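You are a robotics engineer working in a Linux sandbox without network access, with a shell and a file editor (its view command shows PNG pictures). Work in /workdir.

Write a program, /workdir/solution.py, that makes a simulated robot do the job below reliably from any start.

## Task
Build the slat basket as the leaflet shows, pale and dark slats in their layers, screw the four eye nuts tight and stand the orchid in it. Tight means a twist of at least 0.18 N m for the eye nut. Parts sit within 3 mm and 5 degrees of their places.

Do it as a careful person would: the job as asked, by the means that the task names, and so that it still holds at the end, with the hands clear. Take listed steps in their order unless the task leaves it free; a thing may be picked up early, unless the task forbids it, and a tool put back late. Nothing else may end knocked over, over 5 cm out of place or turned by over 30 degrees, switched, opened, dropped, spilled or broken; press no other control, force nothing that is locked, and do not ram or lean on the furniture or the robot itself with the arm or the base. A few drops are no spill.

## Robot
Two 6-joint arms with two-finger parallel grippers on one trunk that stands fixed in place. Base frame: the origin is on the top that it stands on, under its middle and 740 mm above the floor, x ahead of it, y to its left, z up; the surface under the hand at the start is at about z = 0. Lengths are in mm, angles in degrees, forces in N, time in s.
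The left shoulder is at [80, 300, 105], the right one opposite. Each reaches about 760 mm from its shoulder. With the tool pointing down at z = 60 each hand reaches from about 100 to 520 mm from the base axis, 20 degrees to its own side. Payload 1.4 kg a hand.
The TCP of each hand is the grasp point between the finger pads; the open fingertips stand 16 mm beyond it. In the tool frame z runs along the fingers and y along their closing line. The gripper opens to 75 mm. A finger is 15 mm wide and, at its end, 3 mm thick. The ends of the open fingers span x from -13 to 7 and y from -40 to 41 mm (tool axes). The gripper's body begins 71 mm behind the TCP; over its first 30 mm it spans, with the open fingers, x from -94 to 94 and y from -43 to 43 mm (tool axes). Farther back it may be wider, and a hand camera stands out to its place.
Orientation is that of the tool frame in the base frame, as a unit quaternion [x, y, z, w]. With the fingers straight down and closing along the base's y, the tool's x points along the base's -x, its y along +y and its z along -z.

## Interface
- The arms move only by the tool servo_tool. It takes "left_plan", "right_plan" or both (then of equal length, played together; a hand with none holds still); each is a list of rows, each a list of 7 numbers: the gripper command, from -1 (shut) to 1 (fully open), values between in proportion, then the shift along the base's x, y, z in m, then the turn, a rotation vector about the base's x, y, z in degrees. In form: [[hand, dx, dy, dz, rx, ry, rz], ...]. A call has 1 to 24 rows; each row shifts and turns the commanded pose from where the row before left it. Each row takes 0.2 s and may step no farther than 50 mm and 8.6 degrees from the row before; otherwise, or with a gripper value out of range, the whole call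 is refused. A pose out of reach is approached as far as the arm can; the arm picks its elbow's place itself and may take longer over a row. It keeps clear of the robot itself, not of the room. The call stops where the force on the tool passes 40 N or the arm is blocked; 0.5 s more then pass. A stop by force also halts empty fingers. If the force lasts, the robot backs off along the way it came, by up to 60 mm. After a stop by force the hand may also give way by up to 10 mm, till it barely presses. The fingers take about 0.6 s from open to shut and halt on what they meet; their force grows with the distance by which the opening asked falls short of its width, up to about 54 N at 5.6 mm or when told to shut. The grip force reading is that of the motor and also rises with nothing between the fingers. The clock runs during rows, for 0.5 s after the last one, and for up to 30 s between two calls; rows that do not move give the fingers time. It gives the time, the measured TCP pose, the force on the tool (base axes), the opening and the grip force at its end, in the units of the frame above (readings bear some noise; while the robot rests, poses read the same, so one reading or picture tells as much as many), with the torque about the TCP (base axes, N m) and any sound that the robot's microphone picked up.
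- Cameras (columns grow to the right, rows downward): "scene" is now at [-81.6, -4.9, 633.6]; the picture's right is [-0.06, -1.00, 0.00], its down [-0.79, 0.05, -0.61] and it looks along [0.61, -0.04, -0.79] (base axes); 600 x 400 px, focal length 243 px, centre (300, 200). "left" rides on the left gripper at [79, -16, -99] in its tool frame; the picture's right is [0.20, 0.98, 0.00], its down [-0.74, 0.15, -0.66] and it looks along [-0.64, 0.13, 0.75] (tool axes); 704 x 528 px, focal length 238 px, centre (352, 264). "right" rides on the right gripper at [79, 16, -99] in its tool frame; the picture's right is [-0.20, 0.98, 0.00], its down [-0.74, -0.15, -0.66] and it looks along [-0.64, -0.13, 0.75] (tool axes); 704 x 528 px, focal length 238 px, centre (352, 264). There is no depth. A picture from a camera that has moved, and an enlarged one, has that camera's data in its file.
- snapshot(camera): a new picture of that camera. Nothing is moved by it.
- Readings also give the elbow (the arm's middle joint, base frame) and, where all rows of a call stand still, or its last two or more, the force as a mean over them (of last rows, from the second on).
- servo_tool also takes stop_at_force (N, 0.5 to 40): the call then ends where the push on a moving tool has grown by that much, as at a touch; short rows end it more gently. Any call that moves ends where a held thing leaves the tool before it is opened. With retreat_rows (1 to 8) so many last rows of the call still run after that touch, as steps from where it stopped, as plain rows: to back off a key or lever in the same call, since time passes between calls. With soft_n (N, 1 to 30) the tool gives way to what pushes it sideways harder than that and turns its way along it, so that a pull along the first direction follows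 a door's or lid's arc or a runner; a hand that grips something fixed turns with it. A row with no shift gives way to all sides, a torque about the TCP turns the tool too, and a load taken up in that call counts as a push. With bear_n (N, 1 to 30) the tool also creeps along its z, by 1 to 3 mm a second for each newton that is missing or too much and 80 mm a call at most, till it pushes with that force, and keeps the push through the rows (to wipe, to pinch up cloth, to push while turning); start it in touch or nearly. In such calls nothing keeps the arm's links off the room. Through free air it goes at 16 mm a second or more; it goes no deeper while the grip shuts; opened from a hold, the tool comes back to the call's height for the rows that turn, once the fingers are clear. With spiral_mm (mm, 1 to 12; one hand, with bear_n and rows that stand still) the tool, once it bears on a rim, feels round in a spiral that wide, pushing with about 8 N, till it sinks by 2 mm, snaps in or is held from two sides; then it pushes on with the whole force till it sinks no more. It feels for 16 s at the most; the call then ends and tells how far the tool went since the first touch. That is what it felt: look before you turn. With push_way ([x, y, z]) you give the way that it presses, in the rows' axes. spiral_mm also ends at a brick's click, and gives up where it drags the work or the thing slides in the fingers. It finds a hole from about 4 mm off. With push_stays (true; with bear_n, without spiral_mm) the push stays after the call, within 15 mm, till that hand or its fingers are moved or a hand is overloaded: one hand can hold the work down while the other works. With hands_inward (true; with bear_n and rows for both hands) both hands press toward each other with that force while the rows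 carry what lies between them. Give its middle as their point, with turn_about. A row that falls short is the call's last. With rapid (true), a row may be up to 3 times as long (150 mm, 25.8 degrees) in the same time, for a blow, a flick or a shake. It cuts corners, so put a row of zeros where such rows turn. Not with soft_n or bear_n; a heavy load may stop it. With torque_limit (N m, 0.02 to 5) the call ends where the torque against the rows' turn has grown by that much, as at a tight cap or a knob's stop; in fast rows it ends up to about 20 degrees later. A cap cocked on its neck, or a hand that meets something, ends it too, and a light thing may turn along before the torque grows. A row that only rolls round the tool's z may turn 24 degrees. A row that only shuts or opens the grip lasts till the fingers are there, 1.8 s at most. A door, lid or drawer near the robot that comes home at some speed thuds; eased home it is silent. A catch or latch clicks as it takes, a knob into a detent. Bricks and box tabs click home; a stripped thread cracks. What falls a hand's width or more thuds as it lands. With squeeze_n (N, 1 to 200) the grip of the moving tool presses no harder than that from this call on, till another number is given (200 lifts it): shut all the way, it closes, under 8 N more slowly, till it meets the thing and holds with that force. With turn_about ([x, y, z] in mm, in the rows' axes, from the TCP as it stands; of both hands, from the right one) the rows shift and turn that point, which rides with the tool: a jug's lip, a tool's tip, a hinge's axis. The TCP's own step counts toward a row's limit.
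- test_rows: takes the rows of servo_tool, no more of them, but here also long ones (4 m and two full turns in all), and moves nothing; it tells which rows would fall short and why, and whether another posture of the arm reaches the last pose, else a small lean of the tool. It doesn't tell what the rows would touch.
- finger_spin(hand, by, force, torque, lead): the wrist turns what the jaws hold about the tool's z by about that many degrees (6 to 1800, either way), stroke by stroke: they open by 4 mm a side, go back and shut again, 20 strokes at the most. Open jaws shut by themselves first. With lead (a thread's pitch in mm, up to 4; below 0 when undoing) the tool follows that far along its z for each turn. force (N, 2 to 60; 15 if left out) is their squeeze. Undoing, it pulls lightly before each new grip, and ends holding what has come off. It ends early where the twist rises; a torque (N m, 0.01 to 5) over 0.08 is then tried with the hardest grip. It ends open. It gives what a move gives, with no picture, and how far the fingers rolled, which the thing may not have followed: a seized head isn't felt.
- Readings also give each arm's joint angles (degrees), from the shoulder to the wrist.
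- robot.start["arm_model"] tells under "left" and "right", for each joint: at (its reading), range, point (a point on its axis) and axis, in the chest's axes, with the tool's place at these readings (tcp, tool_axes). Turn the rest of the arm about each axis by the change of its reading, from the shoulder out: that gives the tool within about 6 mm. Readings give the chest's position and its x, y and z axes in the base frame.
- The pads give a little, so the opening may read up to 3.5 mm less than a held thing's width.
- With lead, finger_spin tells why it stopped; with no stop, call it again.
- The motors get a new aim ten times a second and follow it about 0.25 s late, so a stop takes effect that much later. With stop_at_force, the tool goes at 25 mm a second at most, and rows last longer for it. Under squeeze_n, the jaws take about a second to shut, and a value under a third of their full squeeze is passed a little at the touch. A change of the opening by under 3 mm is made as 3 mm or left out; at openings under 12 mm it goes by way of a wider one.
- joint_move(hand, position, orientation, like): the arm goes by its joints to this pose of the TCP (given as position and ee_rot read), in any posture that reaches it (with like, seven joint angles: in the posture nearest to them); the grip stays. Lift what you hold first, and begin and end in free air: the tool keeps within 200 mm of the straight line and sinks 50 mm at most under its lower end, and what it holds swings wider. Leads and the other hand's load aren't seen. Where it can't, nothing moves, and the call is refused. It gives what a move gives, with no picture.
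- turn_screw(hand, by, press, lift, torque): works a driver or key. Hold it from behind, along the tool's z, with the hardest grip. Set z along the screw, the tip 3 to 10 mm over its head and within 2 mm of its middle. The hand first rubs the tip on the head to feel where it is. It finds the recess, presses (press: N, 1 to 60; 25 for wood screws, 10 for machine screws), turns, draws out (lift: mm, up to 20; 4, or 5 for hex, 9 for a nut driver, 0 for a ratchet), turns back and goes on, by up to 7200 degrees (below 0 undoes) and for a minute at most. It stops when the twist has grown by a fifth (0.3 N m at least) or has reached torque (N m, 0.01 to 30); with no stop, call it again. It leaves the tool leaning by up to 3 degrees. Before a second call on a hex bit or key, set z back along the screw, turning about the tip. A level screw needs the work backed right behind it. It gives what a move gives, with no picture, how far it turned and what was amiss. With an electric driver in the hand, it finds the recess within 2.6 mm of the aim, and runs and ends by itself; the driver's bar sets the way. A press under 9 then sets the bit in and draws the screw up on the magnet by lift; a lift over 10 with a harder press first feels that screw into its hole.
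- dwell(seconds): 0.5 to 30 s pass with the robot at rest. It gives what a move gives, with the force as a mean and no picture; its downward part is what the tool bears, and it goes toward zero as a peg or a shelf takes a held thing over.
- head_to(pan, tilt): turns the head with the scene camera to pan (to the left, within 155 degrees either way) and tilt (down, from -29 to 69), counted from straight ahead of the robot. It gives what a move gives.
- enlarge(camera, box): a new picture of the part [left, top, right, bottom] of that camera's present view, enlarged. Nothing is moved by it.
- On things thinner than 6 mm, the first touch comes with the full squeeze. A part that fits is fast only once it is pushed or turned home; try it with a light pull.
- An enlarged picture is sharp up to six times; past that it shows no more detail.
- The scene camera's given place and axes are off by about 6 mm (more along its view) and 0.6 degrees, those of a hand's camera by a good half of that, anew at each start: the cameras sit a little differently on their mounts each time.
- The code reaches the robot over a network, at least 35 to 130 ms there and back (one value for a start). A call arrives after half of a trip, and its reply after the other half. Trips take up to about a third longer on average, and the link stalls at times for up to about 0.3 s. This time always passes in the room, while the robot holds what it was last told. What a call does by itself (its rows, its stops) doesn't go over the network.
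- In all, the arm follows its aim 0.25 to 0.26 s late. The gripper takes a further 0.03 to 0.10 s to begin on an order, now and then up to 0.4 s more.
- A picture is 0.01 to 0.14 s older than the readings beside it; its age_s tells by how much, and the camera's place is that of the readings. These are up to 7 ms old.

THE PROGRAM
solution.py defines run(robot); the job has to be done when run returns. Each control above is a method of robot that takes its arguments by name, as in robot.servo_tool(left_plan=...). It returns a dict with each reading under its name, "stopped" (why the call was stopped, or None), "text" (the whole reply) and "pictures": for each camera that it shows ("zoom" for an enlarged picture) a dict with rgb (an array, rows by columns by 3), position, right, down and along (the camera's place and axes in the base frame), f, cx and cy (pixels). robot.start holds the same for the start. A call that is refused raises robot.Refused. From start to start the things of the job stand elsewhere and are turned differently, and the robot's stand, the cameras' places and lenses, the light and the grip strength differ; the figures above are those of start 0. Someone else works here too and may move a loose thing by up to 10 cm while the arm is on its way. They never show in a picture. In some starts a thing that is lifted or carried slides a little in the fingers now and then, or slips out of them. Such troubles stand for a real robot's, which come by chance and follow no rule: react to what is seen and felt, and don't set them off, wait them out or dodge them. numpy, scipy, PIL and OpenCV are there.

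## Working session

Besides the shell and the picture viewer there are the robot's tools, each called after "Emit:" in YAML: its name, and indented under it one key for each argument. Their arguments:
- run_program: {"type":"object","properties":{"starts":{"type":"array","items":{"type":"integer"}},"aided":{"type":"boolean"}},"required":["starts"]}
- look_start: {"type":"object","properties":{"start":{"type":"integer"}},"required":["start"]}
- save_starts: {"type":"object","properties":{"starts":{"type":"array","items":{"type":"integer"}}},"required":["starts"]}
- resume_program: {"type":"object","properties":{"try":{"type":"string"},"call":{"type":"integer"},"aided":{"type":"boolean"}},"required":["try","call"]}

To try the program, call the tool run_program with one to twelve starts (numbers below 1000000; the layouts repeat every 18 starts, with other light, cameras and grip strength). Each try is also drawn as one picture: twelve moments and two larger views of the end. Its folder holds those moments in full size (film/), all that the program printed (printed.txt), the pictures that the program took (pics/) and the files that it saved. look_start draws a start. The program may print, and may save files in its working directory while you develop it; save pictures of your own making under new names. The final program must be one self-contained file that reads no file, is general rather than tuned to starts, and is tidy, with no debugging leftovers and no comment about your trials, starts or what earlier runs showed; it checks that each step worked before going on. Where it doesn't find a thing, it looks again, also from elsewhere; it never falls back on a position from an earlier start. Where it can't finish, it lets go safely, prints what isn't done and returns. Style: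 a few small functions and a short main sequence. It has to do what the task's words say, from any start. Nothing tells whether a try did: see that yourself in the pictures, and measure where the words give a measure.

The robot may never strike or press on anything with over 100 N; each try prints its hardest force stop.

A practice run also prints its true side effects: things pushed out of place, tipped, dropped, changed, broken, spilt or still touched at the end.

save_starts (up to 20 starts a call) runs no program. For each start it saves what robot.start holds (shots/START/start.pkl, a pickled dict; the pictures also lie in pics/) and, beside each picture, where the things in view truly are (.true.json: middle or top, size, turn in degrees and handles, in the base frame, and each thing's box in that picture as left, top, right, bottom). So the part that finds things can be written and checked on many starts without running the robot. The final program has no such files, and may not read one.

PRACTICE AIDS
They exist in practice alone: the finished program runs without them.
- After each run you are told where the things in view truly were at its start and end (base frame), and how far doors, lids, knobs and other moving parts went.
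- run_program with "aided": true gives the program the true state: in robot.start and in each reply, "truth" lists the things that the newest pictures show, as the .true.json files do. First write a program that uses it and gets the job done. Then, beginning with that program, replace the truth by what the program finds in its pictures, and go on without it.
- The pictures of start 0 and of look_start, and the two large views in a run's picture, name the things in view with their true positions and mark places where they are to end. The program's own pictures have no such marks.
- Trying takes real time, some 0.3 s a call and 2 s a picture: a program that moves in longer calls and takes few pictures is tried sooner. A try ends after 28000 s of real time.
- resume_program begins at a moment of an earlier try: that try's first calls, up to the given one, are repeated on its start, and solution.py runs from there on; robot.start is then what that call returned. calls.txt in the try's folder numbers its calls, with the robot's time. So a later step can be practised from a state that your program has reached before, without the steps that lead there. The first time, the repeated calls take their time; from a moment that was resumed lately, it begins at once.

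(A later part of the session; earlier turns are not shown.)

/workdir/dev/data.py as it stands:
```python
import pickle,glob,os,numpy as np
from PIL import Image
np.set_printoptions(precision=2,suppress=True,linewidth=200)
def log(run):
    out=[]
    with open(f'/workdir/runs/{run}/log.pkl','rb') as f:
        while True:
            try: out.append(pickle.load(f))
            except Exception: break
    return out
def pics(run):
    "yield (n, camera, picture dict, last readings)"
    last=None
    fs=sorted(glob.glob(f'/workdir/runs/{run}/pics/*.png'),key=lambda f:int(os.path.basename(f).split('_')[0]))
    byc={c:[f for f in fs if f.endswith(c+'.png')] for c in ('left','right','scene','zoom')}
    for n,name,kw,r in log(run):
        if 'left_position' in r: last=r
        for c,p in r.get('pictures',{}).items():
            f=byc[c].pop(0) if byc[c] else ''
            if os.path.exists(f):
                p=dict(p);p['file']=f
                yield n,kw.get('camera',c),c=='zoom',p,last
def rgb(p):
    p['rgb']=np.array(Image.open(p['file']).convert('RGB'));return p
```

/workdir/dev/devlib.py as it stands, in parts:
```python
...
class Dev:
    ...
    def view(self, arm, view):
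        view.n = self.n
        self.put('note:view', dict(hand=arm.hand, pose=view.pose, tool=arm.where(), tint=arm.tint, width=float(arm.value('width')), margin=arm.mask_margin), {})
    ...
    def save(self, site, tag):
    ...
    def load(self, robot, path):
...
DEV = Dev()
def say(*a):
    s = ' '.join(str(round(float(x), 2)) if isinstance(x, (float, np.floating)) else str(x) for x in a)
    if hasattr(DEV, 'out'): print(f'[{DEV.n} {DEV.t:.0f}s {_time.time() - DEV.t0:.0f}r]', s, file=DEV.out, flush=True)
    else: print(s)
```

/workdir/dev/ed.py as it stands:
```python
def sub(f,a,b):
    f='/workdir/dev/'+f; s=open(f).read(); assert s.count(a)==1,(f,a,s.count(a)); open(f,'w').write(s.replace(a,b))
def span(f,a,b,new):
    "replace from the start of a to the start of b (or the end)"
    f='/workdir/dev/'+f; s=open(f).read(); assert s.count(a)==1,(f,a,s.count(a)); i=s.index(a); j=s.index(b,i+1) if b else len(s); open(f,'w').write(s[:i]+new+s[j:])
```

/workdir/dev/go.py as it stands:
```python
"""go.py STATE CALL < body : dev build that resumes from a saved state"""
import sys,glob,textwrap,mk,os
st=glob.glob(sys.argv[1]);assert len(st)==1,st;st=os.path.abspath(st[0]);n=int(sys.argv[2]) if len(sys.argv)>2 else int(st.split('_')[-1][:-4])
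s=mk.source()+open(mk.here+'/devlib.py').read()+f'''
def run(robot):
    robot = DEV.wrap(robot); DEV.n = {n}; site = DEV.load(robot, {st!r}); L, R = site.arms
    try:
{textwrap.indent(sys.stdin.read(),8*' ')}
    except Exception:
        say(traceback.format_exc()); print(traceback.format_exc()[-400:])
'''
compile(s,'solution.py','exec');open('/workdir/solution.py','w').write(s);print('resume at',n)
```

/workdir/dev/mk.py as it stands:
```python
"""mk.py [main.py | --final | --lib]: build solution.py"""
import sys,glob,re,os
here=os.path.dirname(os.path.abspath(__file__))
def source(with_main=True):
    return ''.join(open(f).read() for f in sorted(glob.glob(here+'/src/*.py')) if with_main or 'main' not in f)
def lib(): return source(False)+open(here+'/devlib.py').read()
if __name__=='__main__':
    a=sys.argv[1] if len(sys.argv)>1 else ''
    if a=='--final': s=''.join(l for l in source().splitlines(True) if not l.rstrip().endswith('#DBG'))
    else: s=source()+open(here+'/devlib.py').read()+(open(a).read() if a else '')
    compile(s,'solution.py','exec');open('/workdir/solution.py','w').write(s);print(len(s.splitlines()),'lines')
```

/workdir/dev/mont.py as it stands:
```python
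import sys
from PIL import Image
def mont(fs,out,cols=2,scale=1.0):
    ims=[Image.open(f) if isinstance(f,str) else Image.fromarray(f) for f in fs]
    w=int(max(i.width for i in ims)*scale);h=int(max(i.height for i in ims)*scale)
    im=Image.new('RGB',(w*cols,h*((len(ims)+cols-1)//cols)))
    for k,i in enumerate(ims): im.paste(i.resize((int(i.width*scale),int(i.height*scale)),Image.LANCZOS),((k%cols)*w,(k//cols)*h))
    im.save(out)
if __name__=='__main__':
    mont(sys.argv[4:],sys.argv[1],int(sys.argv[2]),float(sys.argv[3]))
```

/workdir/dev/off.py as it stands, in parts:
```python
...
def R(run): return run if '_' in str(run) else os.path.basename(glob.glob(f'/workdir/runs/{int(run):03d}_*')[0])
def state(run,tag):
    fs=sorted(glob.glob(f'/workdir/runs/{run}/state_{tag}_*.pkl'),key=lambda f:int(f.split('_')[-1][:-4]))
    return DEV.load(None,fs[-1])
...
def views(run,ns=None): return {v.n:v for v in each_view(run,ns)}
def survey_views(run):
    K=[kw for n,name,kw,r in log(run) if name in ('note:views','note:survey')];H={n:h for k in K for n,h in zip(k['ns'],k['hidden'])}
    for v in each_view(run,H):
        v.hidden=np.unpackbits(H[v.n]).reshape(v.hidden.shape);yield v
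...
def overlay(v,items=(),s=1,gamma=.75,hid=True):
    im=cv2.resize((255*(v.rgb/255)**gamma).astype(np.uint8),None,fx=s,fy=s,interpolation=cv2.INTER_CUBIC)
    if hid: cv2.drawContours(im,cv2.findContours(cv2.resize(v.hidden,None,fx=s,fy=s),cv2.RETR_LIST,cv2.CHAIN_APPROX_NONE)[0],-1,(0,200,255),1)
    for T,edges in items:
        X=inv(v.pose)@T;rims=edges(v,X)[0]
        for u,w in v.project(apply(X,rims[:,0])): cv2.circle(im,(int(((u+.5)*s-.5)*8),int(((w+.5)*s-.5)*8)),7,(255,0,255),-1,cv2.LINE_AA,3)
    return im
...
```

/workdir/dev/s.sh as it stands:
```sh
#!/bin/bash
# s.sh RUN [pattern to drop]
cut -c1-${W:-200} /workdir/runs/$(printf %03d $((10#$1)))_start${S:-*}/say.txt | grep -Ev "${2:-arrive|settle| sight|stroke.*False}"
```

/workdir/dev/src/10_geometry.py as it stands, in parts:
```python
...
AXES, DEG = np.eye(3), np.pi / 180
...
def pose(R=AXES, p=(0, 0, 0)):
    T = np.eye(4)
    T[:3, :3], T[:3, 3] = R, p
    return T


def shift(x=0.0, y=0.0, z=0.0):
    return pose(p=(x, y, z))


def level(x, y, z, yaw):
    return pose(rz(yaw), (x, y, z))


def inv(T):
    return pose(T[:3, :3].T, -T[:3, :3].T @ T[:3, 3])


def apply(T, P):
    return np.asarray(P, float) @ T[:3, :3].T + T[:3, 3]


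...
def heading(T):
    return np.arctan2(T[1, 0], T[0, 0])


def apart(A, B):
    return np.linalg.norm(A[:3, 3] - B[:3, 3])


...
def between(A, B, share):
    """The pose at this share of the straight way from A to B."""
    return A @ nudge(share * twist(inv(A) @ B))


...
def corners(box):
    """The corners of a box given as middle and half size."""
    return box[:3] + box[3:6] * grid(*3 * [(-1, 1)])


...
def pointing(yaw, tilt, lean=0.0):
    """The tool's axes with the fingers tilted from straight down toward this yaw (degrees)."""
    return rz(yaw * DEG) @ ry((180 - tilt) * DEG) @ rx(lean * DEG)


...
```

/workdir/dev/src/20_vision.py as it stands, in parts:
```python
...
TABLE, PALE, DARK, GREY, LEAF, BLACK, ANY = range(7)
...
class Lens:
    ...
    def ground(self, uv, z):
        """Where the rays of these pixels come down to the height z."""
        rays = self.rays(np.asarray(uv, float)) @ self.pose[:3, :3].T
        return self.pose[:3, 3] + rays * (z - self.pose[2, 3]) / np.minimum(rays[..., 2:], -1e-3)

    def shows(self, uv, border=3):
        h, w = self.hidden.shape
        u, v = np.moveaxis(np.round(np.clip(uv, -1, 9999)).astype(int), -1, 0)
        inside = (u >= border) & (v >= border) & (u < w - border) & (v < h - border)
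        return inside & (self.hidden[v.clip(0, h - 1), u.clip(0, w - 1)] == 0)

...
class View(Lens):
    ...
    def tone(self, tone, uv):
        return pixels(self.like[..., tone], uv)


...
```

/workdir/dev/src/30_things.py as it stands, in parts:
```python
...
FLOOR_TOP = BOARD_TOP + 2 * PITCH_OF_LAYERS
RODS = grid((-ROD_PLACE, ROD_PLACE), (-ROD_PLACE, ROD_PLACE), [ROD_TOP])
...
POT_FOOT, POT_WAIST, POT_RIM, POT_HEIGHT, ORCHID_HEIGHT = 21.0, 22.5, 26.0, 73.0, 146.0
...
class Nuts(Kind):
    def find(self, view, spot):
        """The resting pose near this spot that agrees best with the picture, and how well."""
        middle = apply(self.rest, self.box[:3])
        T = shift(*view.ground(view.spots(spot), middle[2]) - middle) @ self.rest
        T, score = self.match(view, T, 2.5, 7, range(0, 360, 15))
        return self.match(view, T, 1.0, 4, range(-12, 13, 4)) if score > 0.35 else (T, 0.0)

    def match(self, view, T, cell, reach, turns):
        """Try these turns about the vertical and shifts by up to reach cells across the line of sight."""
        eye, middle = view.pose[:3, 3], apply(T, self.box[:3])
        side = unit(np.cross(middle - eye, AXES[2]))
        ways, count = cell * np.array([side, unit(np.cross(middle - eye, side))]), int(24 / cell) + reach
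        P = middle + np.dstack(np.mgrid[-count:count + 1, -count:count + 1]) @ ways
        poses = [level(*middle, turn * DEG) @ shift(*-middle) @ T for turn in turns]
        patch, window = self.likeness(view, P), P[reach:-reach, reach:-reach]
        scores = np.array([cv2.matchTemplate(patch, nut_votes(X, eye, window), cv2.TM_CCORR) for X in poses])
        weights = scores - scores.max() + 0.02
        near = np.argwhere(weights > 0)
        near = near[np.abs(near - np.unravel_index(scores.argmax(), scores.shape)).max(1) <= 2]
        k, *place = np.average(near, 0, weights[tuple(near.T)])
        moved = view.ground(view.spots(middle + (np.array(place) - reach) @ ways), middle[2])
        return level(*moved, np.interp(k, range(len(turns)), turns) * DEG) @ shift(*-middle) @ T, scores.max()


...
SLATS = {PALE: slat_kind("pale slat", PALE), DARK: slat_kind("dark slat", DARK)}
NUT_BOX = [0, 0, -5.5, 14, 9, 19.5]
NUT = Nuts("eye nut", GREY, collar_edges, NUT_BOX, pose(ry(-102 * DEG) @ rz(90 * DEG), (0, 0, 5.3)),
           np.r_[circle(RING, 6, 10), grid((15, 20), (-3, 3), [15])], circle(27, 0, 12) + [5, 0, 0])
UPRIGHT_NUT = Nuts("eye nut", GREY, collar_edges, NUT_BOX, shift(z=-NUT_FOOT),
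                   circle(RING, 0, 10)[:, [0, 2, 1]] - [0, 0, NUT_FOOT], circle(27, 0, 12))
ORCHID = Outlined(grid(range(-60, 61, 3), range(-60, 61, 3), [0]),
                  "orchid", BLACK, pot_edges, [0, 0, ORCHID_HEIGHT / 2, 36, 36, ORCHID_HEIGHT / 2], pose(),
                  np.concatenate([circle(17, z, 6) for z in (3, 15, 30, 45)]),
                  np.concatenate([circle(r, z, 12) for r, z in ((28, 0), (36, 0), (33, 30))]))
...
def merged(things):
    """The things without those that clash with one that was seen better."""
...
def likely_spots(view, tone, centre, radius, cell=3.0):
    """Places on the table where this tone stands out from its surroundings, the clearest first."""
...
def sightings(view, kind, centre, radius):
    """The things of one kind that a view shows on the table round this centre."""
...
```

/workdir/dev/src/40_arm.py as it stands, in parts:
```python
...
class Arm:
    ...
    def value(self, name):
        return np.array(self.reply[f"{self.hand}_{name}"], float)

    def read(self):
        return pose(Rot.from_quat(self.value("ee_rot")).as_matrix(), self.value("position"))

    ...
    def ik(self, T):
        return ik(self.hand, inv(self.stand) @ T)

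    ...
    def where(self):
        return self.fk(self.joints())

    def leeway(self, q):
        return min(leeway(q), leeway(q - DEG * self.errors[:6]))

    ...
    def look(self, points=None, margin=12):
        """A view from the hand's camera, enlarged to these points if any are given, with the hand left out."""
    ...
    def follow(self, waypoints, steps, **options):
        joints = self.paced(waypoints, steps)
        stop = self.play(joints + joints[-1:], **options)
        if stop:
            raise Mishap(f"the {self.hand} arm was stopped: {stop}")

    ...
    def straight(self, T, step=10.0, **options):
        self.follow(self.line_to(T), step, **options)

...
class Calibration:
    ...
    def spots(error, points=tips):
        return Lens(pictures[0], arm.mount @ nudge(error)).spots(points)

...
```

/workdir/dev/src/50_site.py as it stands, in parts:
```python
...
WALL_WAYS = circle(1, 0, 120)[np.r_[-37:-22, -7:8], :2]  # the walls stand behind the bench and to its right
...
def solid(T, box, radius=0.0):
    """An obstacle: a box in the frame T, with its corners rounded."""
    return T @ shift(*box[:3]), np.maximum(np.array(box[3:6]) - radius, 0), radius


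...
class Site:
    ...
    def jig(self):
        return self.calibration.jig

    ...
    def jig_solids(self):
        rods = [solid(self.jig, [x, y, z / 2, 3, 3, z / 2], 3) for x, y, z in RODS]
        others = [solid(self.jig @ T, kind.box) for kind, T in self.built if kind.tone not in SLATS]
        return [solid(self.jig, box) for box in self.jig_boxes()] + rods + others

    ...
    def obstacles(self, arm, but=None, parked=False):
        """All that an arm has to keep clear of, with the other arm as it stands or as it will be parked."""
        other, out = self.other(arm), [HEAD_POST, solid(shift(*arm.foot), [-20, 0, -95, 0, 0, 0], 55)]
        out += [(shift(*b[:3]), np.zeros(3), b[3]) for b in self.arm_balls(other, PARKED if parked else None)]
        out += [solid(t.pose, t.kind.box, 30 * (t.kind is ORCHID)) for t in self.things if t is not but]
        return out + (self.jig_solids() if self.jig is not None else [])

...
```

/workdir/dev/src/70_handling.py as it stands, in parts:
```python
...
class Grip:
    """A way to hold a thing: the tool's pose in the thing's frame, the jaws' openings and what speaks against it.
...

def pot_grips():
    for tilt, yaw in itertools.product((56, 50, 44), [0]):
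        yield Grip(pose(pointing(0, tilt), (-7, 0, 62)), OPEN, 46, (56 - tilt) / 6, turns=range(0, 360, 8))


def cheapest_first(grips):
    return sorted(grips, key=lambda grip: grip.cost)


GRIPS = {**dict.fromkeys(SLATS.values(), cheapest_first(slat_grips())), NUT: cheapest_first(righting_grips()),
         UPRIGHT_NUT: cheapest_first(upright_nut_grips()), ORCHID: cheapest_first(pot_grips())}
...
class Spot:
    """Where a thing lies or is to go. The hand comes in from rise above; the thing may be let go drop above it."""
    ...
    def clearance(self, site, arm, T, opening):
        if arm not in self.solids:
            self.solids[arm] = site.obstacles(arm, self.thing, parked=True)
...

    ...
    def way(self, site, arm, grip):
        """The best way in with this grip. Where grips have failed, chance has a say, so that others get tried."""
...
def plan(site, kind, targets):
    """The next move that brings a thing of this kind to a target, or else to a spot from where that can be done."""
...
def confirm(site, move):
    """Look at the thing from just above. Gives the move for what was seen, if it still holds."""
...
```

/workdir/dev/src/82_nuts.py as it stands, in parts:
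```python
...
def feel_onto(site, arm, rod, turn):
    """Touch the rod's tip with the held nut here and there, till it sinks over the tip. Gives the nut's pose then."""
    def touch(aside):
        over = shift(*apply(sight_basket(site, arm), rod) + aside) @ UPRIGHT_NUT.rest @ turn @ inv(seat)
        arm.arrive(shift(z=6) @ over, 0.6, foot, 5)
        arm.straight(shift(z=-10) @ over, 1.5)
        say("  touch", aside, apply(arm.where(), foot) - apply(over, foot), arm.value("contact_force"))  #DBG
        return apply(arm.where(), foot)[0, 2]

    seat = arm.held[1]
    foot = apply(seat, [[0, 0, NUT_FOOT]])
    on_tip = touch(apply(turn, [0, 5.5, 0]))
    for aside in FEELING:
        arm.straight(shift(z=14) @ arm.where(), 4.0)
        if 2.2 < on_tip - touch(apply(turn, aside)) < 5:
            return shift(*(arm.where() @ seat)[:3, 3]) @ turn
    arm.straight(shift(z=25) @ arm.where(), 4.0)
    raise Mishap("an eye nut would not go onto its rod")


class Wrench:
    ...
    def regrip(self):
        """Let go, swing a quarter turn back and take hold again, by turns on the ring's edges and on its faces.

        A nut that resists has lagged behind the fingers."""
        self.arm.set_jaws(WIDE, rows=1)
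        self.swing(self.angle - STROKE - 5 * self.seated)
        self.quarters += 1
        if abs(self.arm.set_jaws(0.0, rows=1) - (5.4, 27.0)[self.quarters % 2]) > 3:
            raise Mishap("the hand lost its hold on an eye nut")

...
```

```bash
cd /workdir/dev; ./s.sh 29 'arrive|settle| sight' | grep stroke | head -22 | cut -c1-150; cat > t.py <<'E'
import sys; sys.path.insert(0,'/workdir/dev')
from off import *
V=views('029_start0',[605,770]);ims=[]
for n,v in V.items():
    T=level(469,-331.5,0,0)@NUT.rest
    print(n,likely_spots(v,GREY,(469,-331),170)[:8,:2].tolist())
    u=v.spots(T[:3,3]).astype(int);s=5
    im=overlay(v,s=s);g=cv2.resize((v.like[...,GREY]*255).astype(np.uint8),None,fx=s,fy=s)
    box=np.s_[max(0,(u[1]-45)*s):(u[1]+45)*s,(u[0]-60)*s:(u[0]+60)*s]
    ims+=[np.ascontiguousarray(im[box]),np.dstack([g[box]]*3)]
mont(ims,'/tmp/m.png',2,1)
E
python3 t.py
```

```text
[508 928s 45r]   stroke 0 0.0 88.73 [-1.63  1.24 -1.39] [-2.2 -2.3 -2. ] [-0.04 -0.2   0.05] 5.4 False
[512 937s 49r]   stroke 1 -1.27 89.16 [-0.01  2.03  3.07] [3.4 3.8 4. ] [0.04 0.05 0.09] 27.0 False
[516 946s 54r]   stroke 2 -0.84 89.09 [1.07 0.96 2.2 ] [-1.7 -0.8 -1.4] [ 0.01 -0.03  0.03] 5.4 False
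[520 956s 59r]   stroke 3 -0.91 88.94 [-0.02  0.86  3.27] [-1.5 -1.8 -0.8] [-0.02 -0.08  0.04] 27.0 False
[524 965s 64r]   stroke 4 -1.06 89.17 [0.69 1.34 2.37] [ 0.3 -0.9 -0.4] [-0.06  0.02  0.05] 5.4 False
[528 975s 69r]   stroke 5 -0.83 89.2 [0.69 1.22 0.48] [-0.2 -1.2 -1.1] [-0.02  0.06  0.06] 27.0 False
[532 985s 74r]   stroke 6 -0.8 88.88 [0.57 1.16 2.56] [-1.2 -1.6  0.2] [-0.08  0.03  0.04] 5.4 False
[536 994s 79r]   stroke 7 -1.12 89.45 [-0.2   1.69  2.09] [-1.8 -2.5 -1.8] [ 0.06 -0.12  0.07] 27.0 False
[540 1003s 84r]   stroke 8 -0.55 89.32 [0.59 1.5  0.59] [ 4.4  2.9 -0.1] [-0.09 -0.08  0.06] 5.4 False
[544 1013s 89r]   stroke 9 -0.68 89.04 [-0.3   2.11  1.75] [-3.3 -5.1 -4.4] [-0.13  0.04  0.1 ] 27.0 False
[548 1022s 95r]   stroke 10 -0.96 89.35 [0.88 0.82 1.72] [-6.5 -5.2 -4.6] [ 0.08 -0.29  0.  ] 5.4 False
[552 1032s 102r]   stroke 11 -0.65 89.3 [1.19 1.32 2.47] [2.6 1.9 1.7] [ 0.05 -0.05  0.01] 27.0 False
[556 1041s 107r]   stroke 12 -0.7 89.32 [0.08 0.91 2.  ] [-0.7 -1.1 -0.7] [ 0.03 -0.01  0.08] 5.4 False
[560 1051s 114r]   stroke 13 -0.68 89.33 [0.8  0.61 2.46] [-2.  -1.9 -2. ] [ 0.01 -0.1   0.05] 27.0 False
[564 1061s 120r]   stroke 14 -0.67 89.38 [ 0.79  1.19 -0.19] [-1.7 -2.2 -3.3] [ 0.06 -0.2   0.04] 5.4 False
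[568 1071s 126r]   stroke 15 -0.62 89.27 [1.19 1.31 1.06] [-1.2 -1.2 -1.1] [-0.09  0.11  0.04] 27.0 False
[572 1080s 132r]   stroke 16 -0.73 89.68 [2.3  0.99 2.18] [-0.9 -1.  -1.2] [ 0.03 -0.25  0.05] 5.4 False
[576 1090s 138r]   stroke 17 -0.32 89.05 [1.28 1.03 1.77] [-1.3 -1.4 -1.5] [-0.09  0.    0.02] 27.0 False
[580 1099s 143r]   stroke 18 -0.95 89.59 [1.18 1.59 3.09] [-1.2 -2.   0.4] [-0.01 -0.19  0.05] 5.4 False
[584 1109s 149r]   stroke 19 -0.41 89.06 [1.7  0.73 2.9 ] [-1.9 -1.4 -0.9] [-0.18 -0.05  0.02] 27.0 False
[588 1118s 155r]   stroke 20 -0.94 89.57 [1.58 0.4  2.42] [0.1 1.2 0.4] [-0.07 -0.22  0.  ] 5.4 False
[592 1125s 159r]   stroke 21 -0.43 34.34 [-0.7   1.22  3.1 ] [-2.1 -0.1 -1.9] [ 0.02  0.04 -0.1 ] 27.0 True
605 [[536.0, -444.0], [491.0, -306.0]]
770 [[551.0, -300.0], [479.0, -318.0], [548.0, -204.0]]
```

View /tmp/m.png

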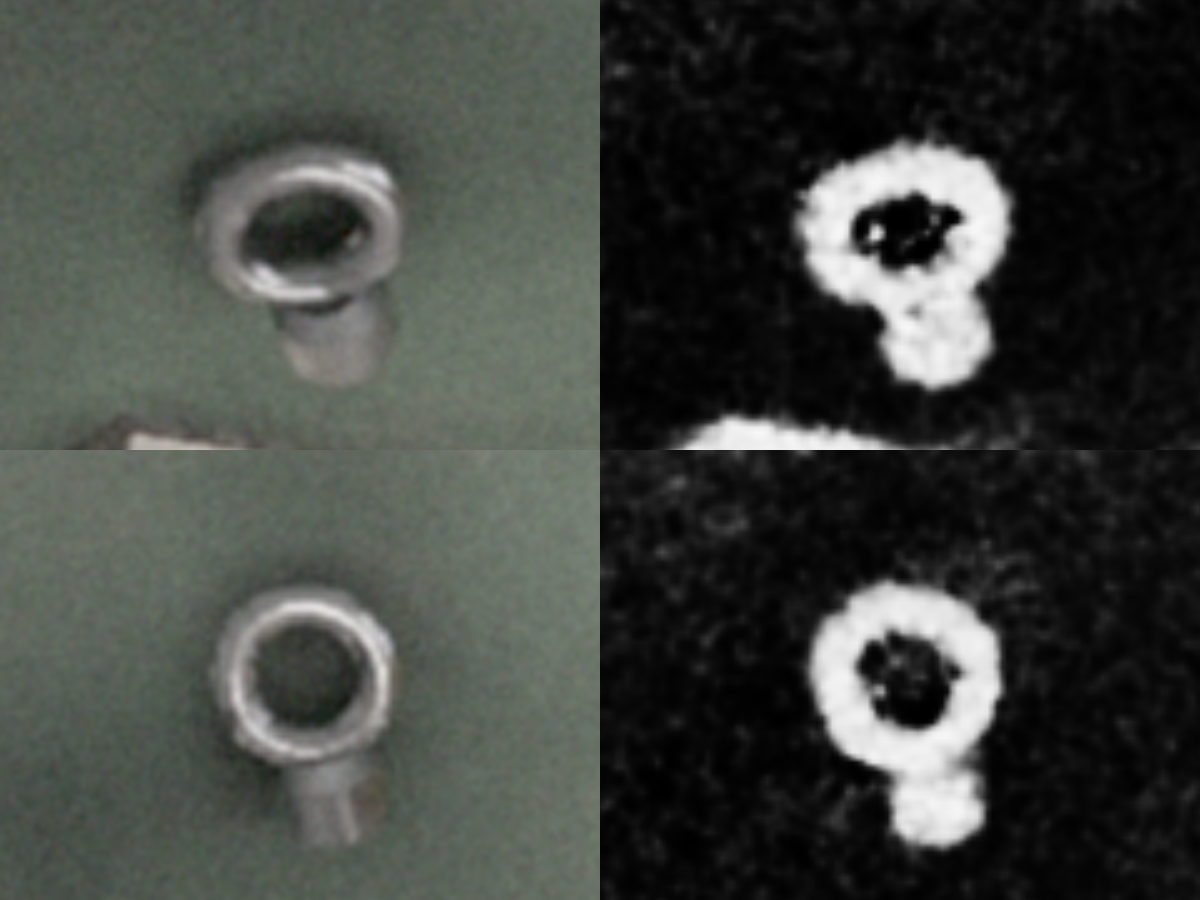

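```bash
cd /workdir/dev && cat > e.py <<'E'
from ed import *
f='src/30_things.py'
span(f,'''        T, score = self.match(view, T, 2.5, 7''','''    def match(''','''        for cell, reach, turns, least in ((3.0, 9, range(0, 360, 30), 0.25), (2.5, 3, range(0, 360, 15), 0.38),
                                          (1.0, 4, range(-12, 13, 4), 0.42)):
            T, score = self.match(view, T, cell, reach, turns)
            if score < least:
                return T, 0.0
        return T, score

''')
f='src/82_nuts.py'
sub(f,'''        arm.straight(shift(z=-10) @ over, 1.5)
''','''        arm.straight(shift(z=-10) @ over, 1.5)
        say("  touch0", apply(arm.where(), foot) - apply(over, foot), arm.value("contact_force"))  #DBG
        arm.follow([arm.ik(over @ seat @ level(0, 0, -11, angle * DEG) @ inv(seat)) for angle in (4, -4, 0)], 10)
''')
sub(f,'if 2.2 < on_tip','if 2.6 < on_tip')
sub(f,'''        self.quarters += 1
''','''        self.arm.aim = between(self.arm.aim, self.arm.read(), 0.4)
        self.quarters += 1
''')
E
python3 e.py; cat > t.py <<'E'
import sys; sys.path.insert(0,'/workdir/dev')
from off import *
for n,v in views('029_start0',[605,770]).items():
    print(n,[(t.pose[:2,3].round().tolist(),round(float(t.score),2)) for k in (NUT,UPRIGHT_NUT) for t in sightings(v,k,(469,-331),170)])
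for r in sys.argv[1:]:
    site=state(r,'survey');t=time.time();F=[]
    for v in survey_views(r): F+=sightings(v,NUT,v.pose[:2,3],700)
    M=merged([x for x in F if (site.walls - WALL_WAYS @ x.pose[:2, 3]).min() > 0])
    print(r,round(time.time()-t),[(x.pose[:2,3].round().tolist(),round(float(x.score),2),sum(apart(x.pose,y.pose)<20 for y in F).item()) for x in M])
    print('   old',[x.pose[:2,3].round().tolist() for x in site.things if x.kind is NUT])
E
python3 t.py 013_start1 013_start3 > /tmp/a.txt & python3 t.py 013_start11 013_start14 | tail -4; wait; cat /tmp/a.txt
```

```text
013_start11 12 [([501.0, -315.0], 0.79, 7), ([620.0, -411.0], 0.73, 7), ([538.0, -448.0], 0.64, 2), ([505.0, -31.0], 0.55, 3), ([561.0, -297.0], 0.42, 1)]
   old [[501.0, -315.0], [502.0, -31.0], [536.0, -446.0], [619.0, -416.0]]
013_start14 13 [([543.0, -476.0], 0.73, 5), ([502.0, -530.0], 0.72, 6), ([487.0, 33.0], 0.69, 8), ([537.0, -186.0], 0.68, 7), ([550.0, -377.0], 0.48, 2), ([634.0, -404.0], 0.47, 1)]
   old [[502.0, -534.0], [537.0, -184.0], [542.0, -475.0], [484.0, 28.0]]
605 [([533.0, -434.0], 0.74)]
770 [([469.0, -332.0], 0.65)]
013_start1 12 [([640.0, -402.0], 0.72, 6), ([423.0, -313.0], 0.72, 7), ([442.0, -228.0], 0.63, 5), ([361.0, -229.0], 0.57, 5), ([553.0, -625.0], 0.43, 1)]
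   old [[361.0, -227.0], [637.0, -400.0], [425.0, -314.0], [444.0, -225.0]]
013_start3 12 [([517.0, -443.0], 0.81, 5), ([542.0, -572.0], 0.78, 4), ([659.0, -423.0], 0.71, 6), ([200.0, -305.0], 0.66, 2), ([463.0, -669.0], 0.43, 1)]
   old [[516.0, -446.0], [200.0, -304.0], [540.0, -573.0], [664.0, -417.0]]
```

```bash
cd /workdir/dev && cat > t.py <<'E'
import sys; sys.path.insert(0,'/workdir/dev')
from off import *
v=views('029_start0',[605])[605];print(v.pose[:3,3])
spot=np.array([491,-306,7.]);middle=apply(NUT.rest,NUT.box[:3])
for start in (spot,np.array([474,-327,7.])):
  T=shift(*v.ground(v.spots(start),middle[2])-middle)@NUT.rest
  for cell,reach,turns in ((3.0,9,range(0,360,30)),(2.5,3,range(0,360,15)),(1.0,4,range(-12,13,4))):
    T,s=NUT.match(v,T,cell,reach,turns);print(T[:3,3],heading(T@inv(NUT.rest))/DEG,s)
P=np.dstack([*np.meshgrid(469+np.arange(-120,121,1.),-331+np.arange(-120,121,1.)),np.full((241,241),7.)]);uv=v.spots(P)
g=np.where(v.shows(uv),v.tone(GREY,uv),.4)
mont([np.dstack([cv2.resize((g*255).astype(np.uint8),None,fx=2.2,fy=2.2)]*3),overlay(v)],'/tmp/m.png',2,1)
E
python3 t.py
```

```text
[ 361.54 -442.8    92.1 ]
[ 498.68 -304.48    5.3 ] -150.0 0.3965826
[ 495.89 -301.47    5.3 ] -136.67368870007064 0.38834143
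[ 496.63 -302.      5.3 ] -138.65728519729745 0.39459762
[ 472.05 -330.9     5.3 ] 59.99999999999999 0.5966755
[ 469.46 -328.62    5.3 ] 45.0 0.58026326
[ 469.25 -331.3     5.3 ] 52.42026026348708 0.72543633
```

View /tmp/m.png

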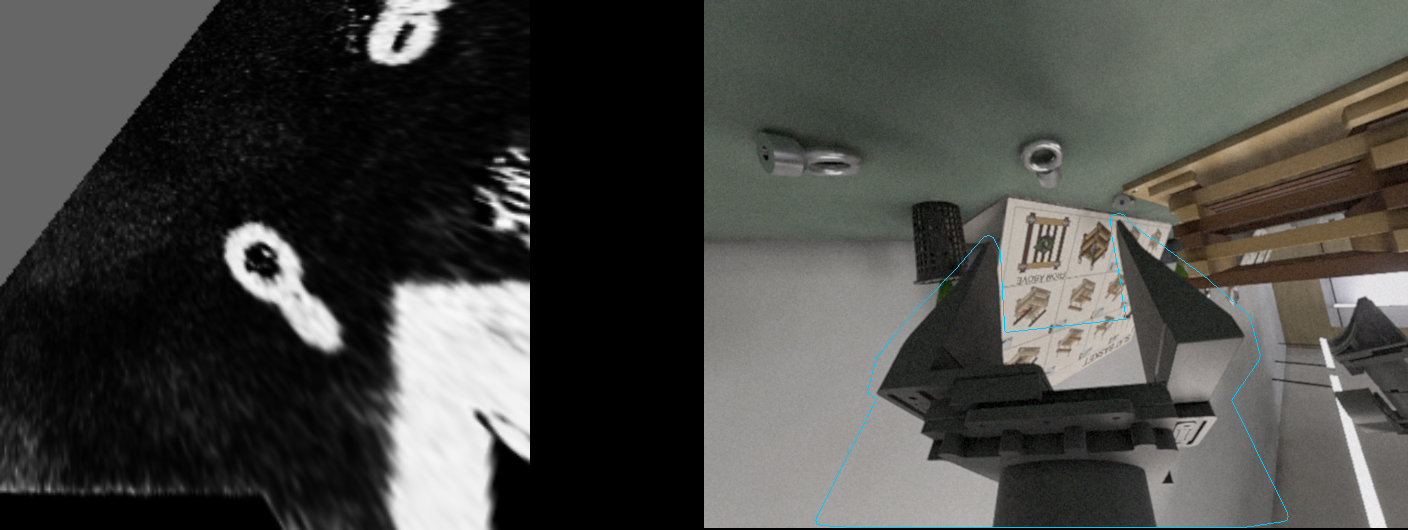

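```bash
cd /workdir/dev && cat > e.py <<'E'
from ed import *
f='src/30_things.py'
span(f,'''        middle = apply(self.rest, self.box[:3])
        T = shift''','''    def match(''','''        middle = apply(self.rest, self.box[:3])
        starts = [shift(*(view.ground(view.spots(spot), middle[2] + above) - middle)[:2]) @ self.rest for above in (0, 12)]
        T, score = max((self.match(view, T, 3.0, 8, range(0, 360, 30)) for T in starts), key=lambda found: found[1])
        for least, cell, reach, turns in ((0.27, 2.5, 3, range(0, 360, 15)), (0.38, 1.0, 4, range(-12, 13, 4))):
            T, score = self.match(view, T, cell, reach, turns) if score > least else (T, 0.0)
        return T, score * (score > 0.44)

''')
E
python3 e.py; cat > t.py <<'E'
import sys; sys.path.insert(0,'/workdir/dev')
from off import *
for n,v in views('029_start0',[466,485,605,611,629,646,770,785,801]).items():
    t0=time.time();print(n,[[(t.pose[:2,3].round().tolist(),round(float(t.score),2)) for t in sightings(v,k,(440,-331),170)] for k in (NUT,UPRIGHT_NUT)],round(time.time()-t0,1))
E
python3 t.py; cp ../runs/029_start0/state_nut_915.pkl st/nuts3_915.pkl
python3 go.py st/nuts3_915.pkl <<'E'
spot = Spot(ORCHID, site.jig @ shift(z=FLOOR_TOP), rise=145, slant=0)
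say([[round(spot.way(site, a, g).cost, 1) for g in GRIPS[ORCHID]] for a in site.arms])
move = plan(site, ORCHID, [spot]); say(move.cost, move.take.cost, move.give.cost, move.target is spot, move.take.end)
o = move.source.thing
move = confirm(site, move)
R.look(apply(o.pose, corners(ORCHID.box)), 10)
DEV.save(site, 'orchid')
E
```

```text
466 [[([534.0, -438.0], 0.75), ([411.0, -455.0], 0.74)], []] 0.3
485 [[([469.0, -331.0], 0.66), ([507.0, -174.0], 0.45)], [([365.0, -312.0], 0.72)]] 0.5
605 [[([534.0, -435.0], 0.76), ([469.0, -331.0], 0.72)], []] 0.3
611 [[([469.0, -332.0], 0.69), ([533.0, -436.0], 0.73)], [([472.0, -343.0], 0.44)]] 0.5
629 [[([364.0, -355.0], 0.65), ([470.0, -332.0], 0.76)], []] 0.4
646 [[([468.0, -331.0], 0.68), ([501.0, -167.0], 0.61)], [([366.0, -311.0], 0.69)]] 0.6
770 [[([469.0, -332.0], 0.66)], []] 0.3
785 [[([364.0, -312.0], 0.72)], []] 0.2
801 [[([501.0, -168.0], 0.6)], [([367.0, -310.0], 0.68)]] 0.5
resume at 915
```

Emit:
resume_program:
  try: "029_start0"
  call: 915

```text
start 0: the program ran to its end; ended at 1828 s after 0 calls; force stops 0; side effects: none; picture: runs/030_start0/film.png
truly, at the start (base frame, mm): pale slat middle [278.0, 14.0, 7.0], turned 4.0 degrees; pale slat middle [362.0, 109.0, 7.0], turned -6.0 degrees; pale slat middle [331.0, 155.0, 7.0], turned 2.0 degrees; pale slat middle [302.0, 203.0, 7.0], turned 179.0 degrees; dark slat middle [182.0, -151.0, 7.0], turned -82.0 degrees; dark slat middle [311.0, -293.0, 7.0], turned -9.0 degrees; dark slat middle [298.0, -364.0, 7.0], turned -5.0 degrees; dark slat middle [266.0, -424.0, 7.0], turned -5.0 degrees; pale slat middle [270.0, 254.0, 7.0], turned 10.0 degrees; pale slat middle [363.0, 314.0, 7.0], turned -3.0 degrees; pale slat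 middle [426.0, 399.0, 7.0], turned 1.0 degrees; pale slat middle [511.0, 158.0, 7.0], turned -101.0 degrees; dark slat middle [262.0, -506.0, 7.0], turned 178.0 degrees; dark slat middle [472.0, -551.0, 7.0], turned 10.0 degrees; basket orchid middle [612.0, -359.0, 72.0], turned -1.0 degrees; eye nut middle [539.0, -442.0, 7.0], turned 162.0 degrees
truly, at the end (base frame, mm): pale slat middle [439.0, -105.0, 44.0], turned -91.0 degrees; pale slat middle [376.0, -167.0, 30.0], turned -1.0 degrees; pale slat middle [379.0, -42.0, 30.0], turned -1.0 degrees; pale slat middle [316.0, -103.0, 44.0], turned 89.0 degrees; dark slat middle [378.0, -167.0, 58.0], turned 180.0 degrees; dark slat middle [440.0, -105.0, 72.0], turned 90.0 degrees; dark slat middle [317.0, -104.0, 72.0], turned 89.0 degrees; dark slat middle [378.0, -43.0, 58.0], turned 0.0 degrees; pale slat middle [378.0, -167.0, 86.0], turned 180.0 degrees; pale slat middle [379.0, -42.0, 86.0], turned -1.0 degrees; pale slat middle [440.0, -106.0, 100.0], turned -91.0 degrees; pale slat middle [317.0, -103.0, 100.0], turned -91.0 degrees; dark slat middle [376.0, -166.0, 114.0], turned 180.0 degrees; dark slat middle [380.0, -42.0, 114.0], turned -1.0 degrees; basket orchid middle [612.0, -359.0, 72.0], turned -1.0 degrees; eye nut middle [315.0, -166.0, 140.0], turned 50.0 degrees
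Traceback (most recent call last):
  File "solution.py", line 1850, in run
    move = plan(site, ORCHID, [spot]); say(move.cost, move.take.cost, move.give.cost, move.target is spot, move.take.end)
  File "solution.py", line 1437, in plan
    raise Mishap(f"the {kind.name}'s place is out of reach" if sources else f"no {kind.name} was found")
<run_path>.Mishap: the orchid's place is out of reach
```

```bash
cd /workdir/dev && ./s.sh 30; ls ../runs/030_start0/pics | grep png | tail -3
```

```text
[915 1828s 0r] [[inf, inf, inf], [inf, inf, inf]]
[915 1828s 0r] Traceback (most recent call last):
  File "solution.py", line 1850, in run
    move = plan(site, ORCHID, [spot]); say(move.cost, move.take.cost, move.give.cost, move.target is spot, move.take.end)
  File "solution.py", line 1437, in plan
    raise Mishap(f"the {kind.name}'s place is out of reach" if sources else f"no {kind.name} was found")
<run_path>.Mishap: the orchid's place is out of reach
ls: cannot access '../runs/030_start0/pics': No such file or directory
```

```bash
cd /workdir/dev && cat > t.py <<'E'
import sys; sys.path.insert(0,'/workdir/dev')
from off import *
site=DEV.load(None,'st/nuts3_915.pkl');L,R=site.arms
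site.built=[b for b in site.built if b[0].tone in SLATS]+[(UPRIGHT_NUT, shift(*rod) @ level(0, 0, 17, a)) for rod in RODS for a in (0, np.pi / 2)]
solids=site.obstacles(R,None,True)
for opening in (75,60):
 for h in (62,68):
  print(opening,h)
  for tilt in (56,50,44,38,30,20):
    row=''
    for yaw in (-8,0,8,16,45,74,82,90,98):
        T=site.jig@level(0,0,FLOOR_TOP,yaw*DEG)@pose(pointing(0,tilt),(-7,0,h));q=R.ik(T)
        row+=f' {min(R.leeway(q),R.leeway(R.ik(shift(z=145)@T))):4.0f}/{site.clearance(R,q,opening,solids):4.1f}'
    print(tilt,row)
E
python3 t.py; python3 - <<'E'
import sys; sys.path.insert(0,'/workdir/dev')
from off import *
site=DEV.load(None,'/workdir/dev/st/nuts3_915.pkl');o=[t for t in site.things if t.kind is ORCHID][0];ims=[]
for n,v in views('029_start0',[611,629,770,466]).items():
    u=v.spots(apply(o.pose,[0,0,70])).astype(int);s=3
    if v.shows(u): ims.append(np.ascontiguousarray(overlay(v,[(o.pose,pot_edges)],s=s,gamma=.6)[max(0,(u[1]-100)*s):(u[1]+100)*s,max(0,(u[0]-80)*s):(u[0]+80)*s][::-1,::-1]))
mont(ims,'/tmp/m.png',len(ims),1)
E
```

```text
75 62
56    36/-7.2   43/-7.8   40/-7.2   37/-15.6   36/-13.2   35/-15.6   26/-7.2   13/-7.8   -1/-7.2
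50    29/-7.1   35/-7.8   40/-7.1   43/-14.3   43/-14.1   28/-14.3   19/-7.1    9/-7.8   -3/-7.1
44    22/-6.8   27/-8.4   31/-6.8   34/-10.0   35/-8.3   21/-10.0   13/-6.8    5/-8.4   -5/-6.8
38    15/-6.8   20/-7.5   23/-6.8   26/-6.3   27/-3.2   14/-6.3    8/-6.8    0/-7.5   -8/-6.8
30     5/-3.9    9/-0.9   12/-3.9   14/-4.2   15/-1.5    5/-1.7   -0/-3.9   -6/-0.9  -12/-3.9
20    -7/-1.9   -5/ 0.6   -2/-1.9   -1/-3.4   -1/ 0.6   -8/ 1.1  -11/ 1.8  -15/ 4.6  -19/ 1.8
75 68
56    35/-7.2   42/-8.1   41/-7.2   38/-15.6   37/-13.2   34/-15.6   24/-7.2   12/-8.1   -3/-7.2
50    27/-7.4   34/-7.8   38/-7.4   42/-14.3   43/-9.8   26/-14.3   18/-7.4    7/-7.8   -5/-7.4
44    20/-6.8   26/-8.4   30/-6.8   33/-10.0   34/-3.7   19/-10.0   12/-6.8    3/-8.4   -7/-6.8
38    13/-6.8   18/-5.8   22/-6.8   24/-5.3   25/-2.8   12/-5.3    6/-6.8   -1/-5.8  -10/-6.8
30     4/-3.3    8/ 0.6   11/-3.3   13/-1.7   14/-0.8    3/-1.7   -2/-3.3   -8/ 0.6  -15/-3.3
20   -10/ 1.7   -7/ 2.1   -5/ 1.7   -3/ 0.5   -3/ 2.1  -10/ 1.1  -14/ 3.8  -18/ 6.7  -23/ 3.8
60 62
56    36/-8.8   43/-5.0   40/-8.8   37/-15.6   36/-13.2   35/-15.6   26/-8.8   13/-5.0   -1/-8.8
50    29/-8.6   35/-6.6   40/-8.6   43/-14.3   43/-14.1   28/-14.3   19/-8.6    9/-6.6   -3/-8.6
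44    22/-6.1   27/-5.0   31/-6.1   34/-10.0   35/-8.3   21/-10.0   13/-6.1    5/-5.0   -5/-6.1
38    15/-4.1   20/-3.4   23/-4.1   26/-6.3   27/-3.2   14/-6.3    8/-4.1    0/-3.4   -8/-4.1
30     5/ 0.7    9/-0.0   12/ 0.7   14/ 0.1   15/ 0.1    5/ 1.1   -0/ 0.7   -6/-0.0  -12/ 0.7
20    -7/ 4.0   -5/ 6.0   -2/ 4.0   -1/ 3.5   -1/ 1.2   -8/ 5.5  -11/ 5.6  -15/ 9.6  -19/ 5.6
60 68
56    35/-8.8   42/-7.7   41/-8.8   38/-15.6   37/-13.2   34/-15.6   24/-8.8   12/-7.7   -3/-8.8
50    27/-8.6   34/-6.6   38/-8.6   42/-14.3   43/-9.8   26/-14.3   18/-8.6    7/-6.6   -5/-8.6
44    20/-5.4   26/-5.0   30/-5.4   33/-10.0   34/-2.7   19/-10.0   12/-5.4    3/-5.0   -7/-5.4
38    13/-3.4   18/-3.4   22/-3.4   24/-5.3   25/ 1.5   12/-5.3    6/-3.4   -1/-3.4  -10/-3.4
30     4/ 0.8    8/ 0.6   11/ 0.8   13/ 3.0   14/ 3.8    3/ 4.3   -2/ 0.8   -8/ 0.6  -15/ 0.8
20   -10/ 5.6   -7/ 8.3   -5/ 5.6   -3/ 4.3   -3/ 3.9  -10/ 5.5  -14/ 5.6  -18/11.9  -23/ 5.6
```

View /tmp/m.png

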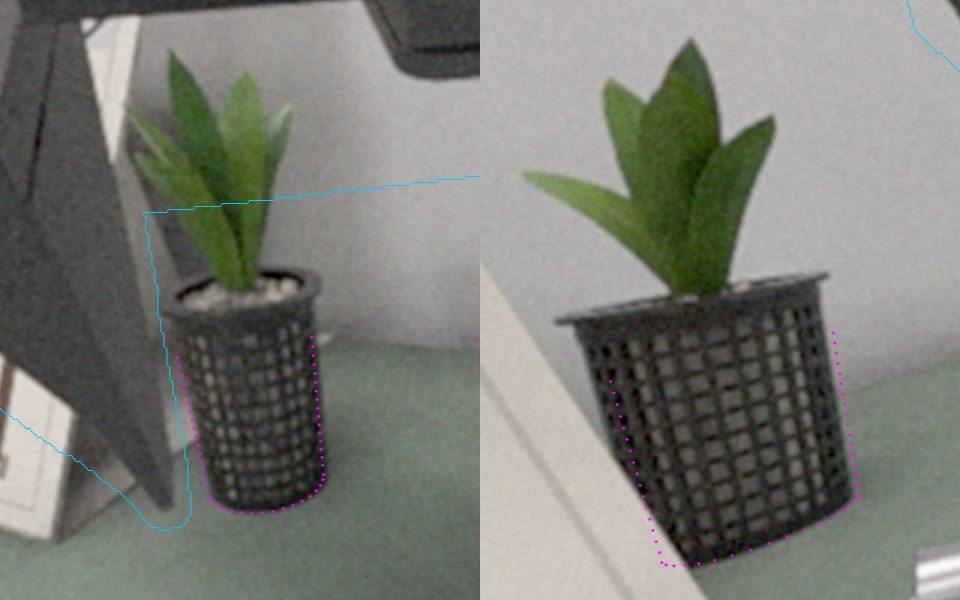

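```bash
cd /workdir/dev && cat > e.py <<'E'
from ed import *
f='src/70_handling.py'
span(f,'def pot_grips','def cheapest_first','''def pot_grips():
    """With the fingers' ends on the pot's rim, which keeps the palm off the leaves."""
    for tilt in (22, 26, 30, 35, 42, 50, 57):
        tool = pose(pointing(0, tilt), (0, 0, POT_HEIGHT - 4)) @ shift(1, 0, -6)
        yield Grip(tool, 64, 49.5, abs(tilt - 30) / 15, turns=range(0, 360, 9))


''')
f='src/50_site.py'
sub(f,'''        others = [solid(self.jig @ T, kind.box) for kind, T in self.built if kind.tone not in SLATS]
''','''        nuts = [solid(self.jig @ T, box, 3) for kind, T in self.built if kind is UPRIGHT_NUT for box in NUT_PARTS]
        others = nuts + [solid(self.jig @ T, kind.box) for kind, T in self.built if kind is ORCHID]
''')
sub('src/30_things.py','NUT_BOX = [0, 0, -5.5, 14, 9, 19.5]\n','NUT_BOX, NUT_PARTS = [0, 0, -5.5, 14, 9, 19.5], ([0, 0, 0, 14, 4.5, 14], [0, 0, -19, 9, 9, 6])\n')
E
python3 e.py; cat > t.py <<'E'
import sys; sys.path.insert(0,'/workdir/dev')
from off import *
site=DEV.load(None,'st/nuts3_915.pkl');L,R=site.arms
site.built=[b for b in site.built if b[0].tone in SLATS]+[(UPRIGHT_NUT, shift(*rod) @ level(0, 0, 17, a*DEG)) for rod in RODS for a in (0, 45,90,135)]
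solids=site.obstacles(R,None,True)
for g in sorted(GRIPS[ORCHID],key=lambda g:g.tool[2,2]):
    row=''
    for yaw in (-9,0,9,18,27,36,45,72,81,90,99):
        T=site.jig@level(0,0,FLOOR_TOP,yaw*DEG)@g.tool;q=R.ik(T)
        row+=f' {min(R.leeway(q),R.leeway(R.ik(shift(z=130)@T))):4.0f}/{site.clearance(R,q,g.opening,solids):4.1f}'
    print(round(np.arccos(-g.tool[2,2])/DEG),row)
E
python3 t.py
```

```text
22    -4/ 7.5   -1/ 9.3    1/ 7.5    3/ 6.7    4/ 7.1    4/ 8.7    3/ 6.4   -3/ 8.1   -7/10.7  -12/14.0  -17/10.7
26     1/ 6.5    5/ 8.8    8/ 6.5   10/ 6.4   11/ 6.6   11/ 7.1   10/ 5.8    2/ 6.9   -3/ 6.5   -8/11.4  -14/ 6.5
30     6/ 3.0   10/ 6.9   13/ 3.0   16/ 5.2   17/ 5.1   17/ 5.5   16/ 6.8    7/ 6.8    2/ 3.0   -4/ 6.9  -12/ 3.0
35    12/ 0.5   17/ 2.4   20/ 0.5   23/ 3.2   24/ 3.0   24/ 3.3   23/ 4.6   13/ 6.3    7/ 0.5   -0/ 2.4   -9/ 0.5
42    20/-1.6   26/-2.7   30/-1.6   33/-3.4   35/-0.0   35/ 0.3   34/ 2.1   21/-3.4   14/-1.6    5/-2.7   -6/-1.6
50    29/-6.5   36/-4.4   41/-6.5   45/-13.1   44/-8.0   44/-5.7   45/-5.7   31/-13.1   22/-6.5   11/-4.4   -3/-6.5
57    38/-6.2   44/-4.2   40/-6.2   38/-12.1   36/-13.0   36/-12.7   37/-12.7   40/-12.1   30/-6.2   16/-4.2   -1/-6.2
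```

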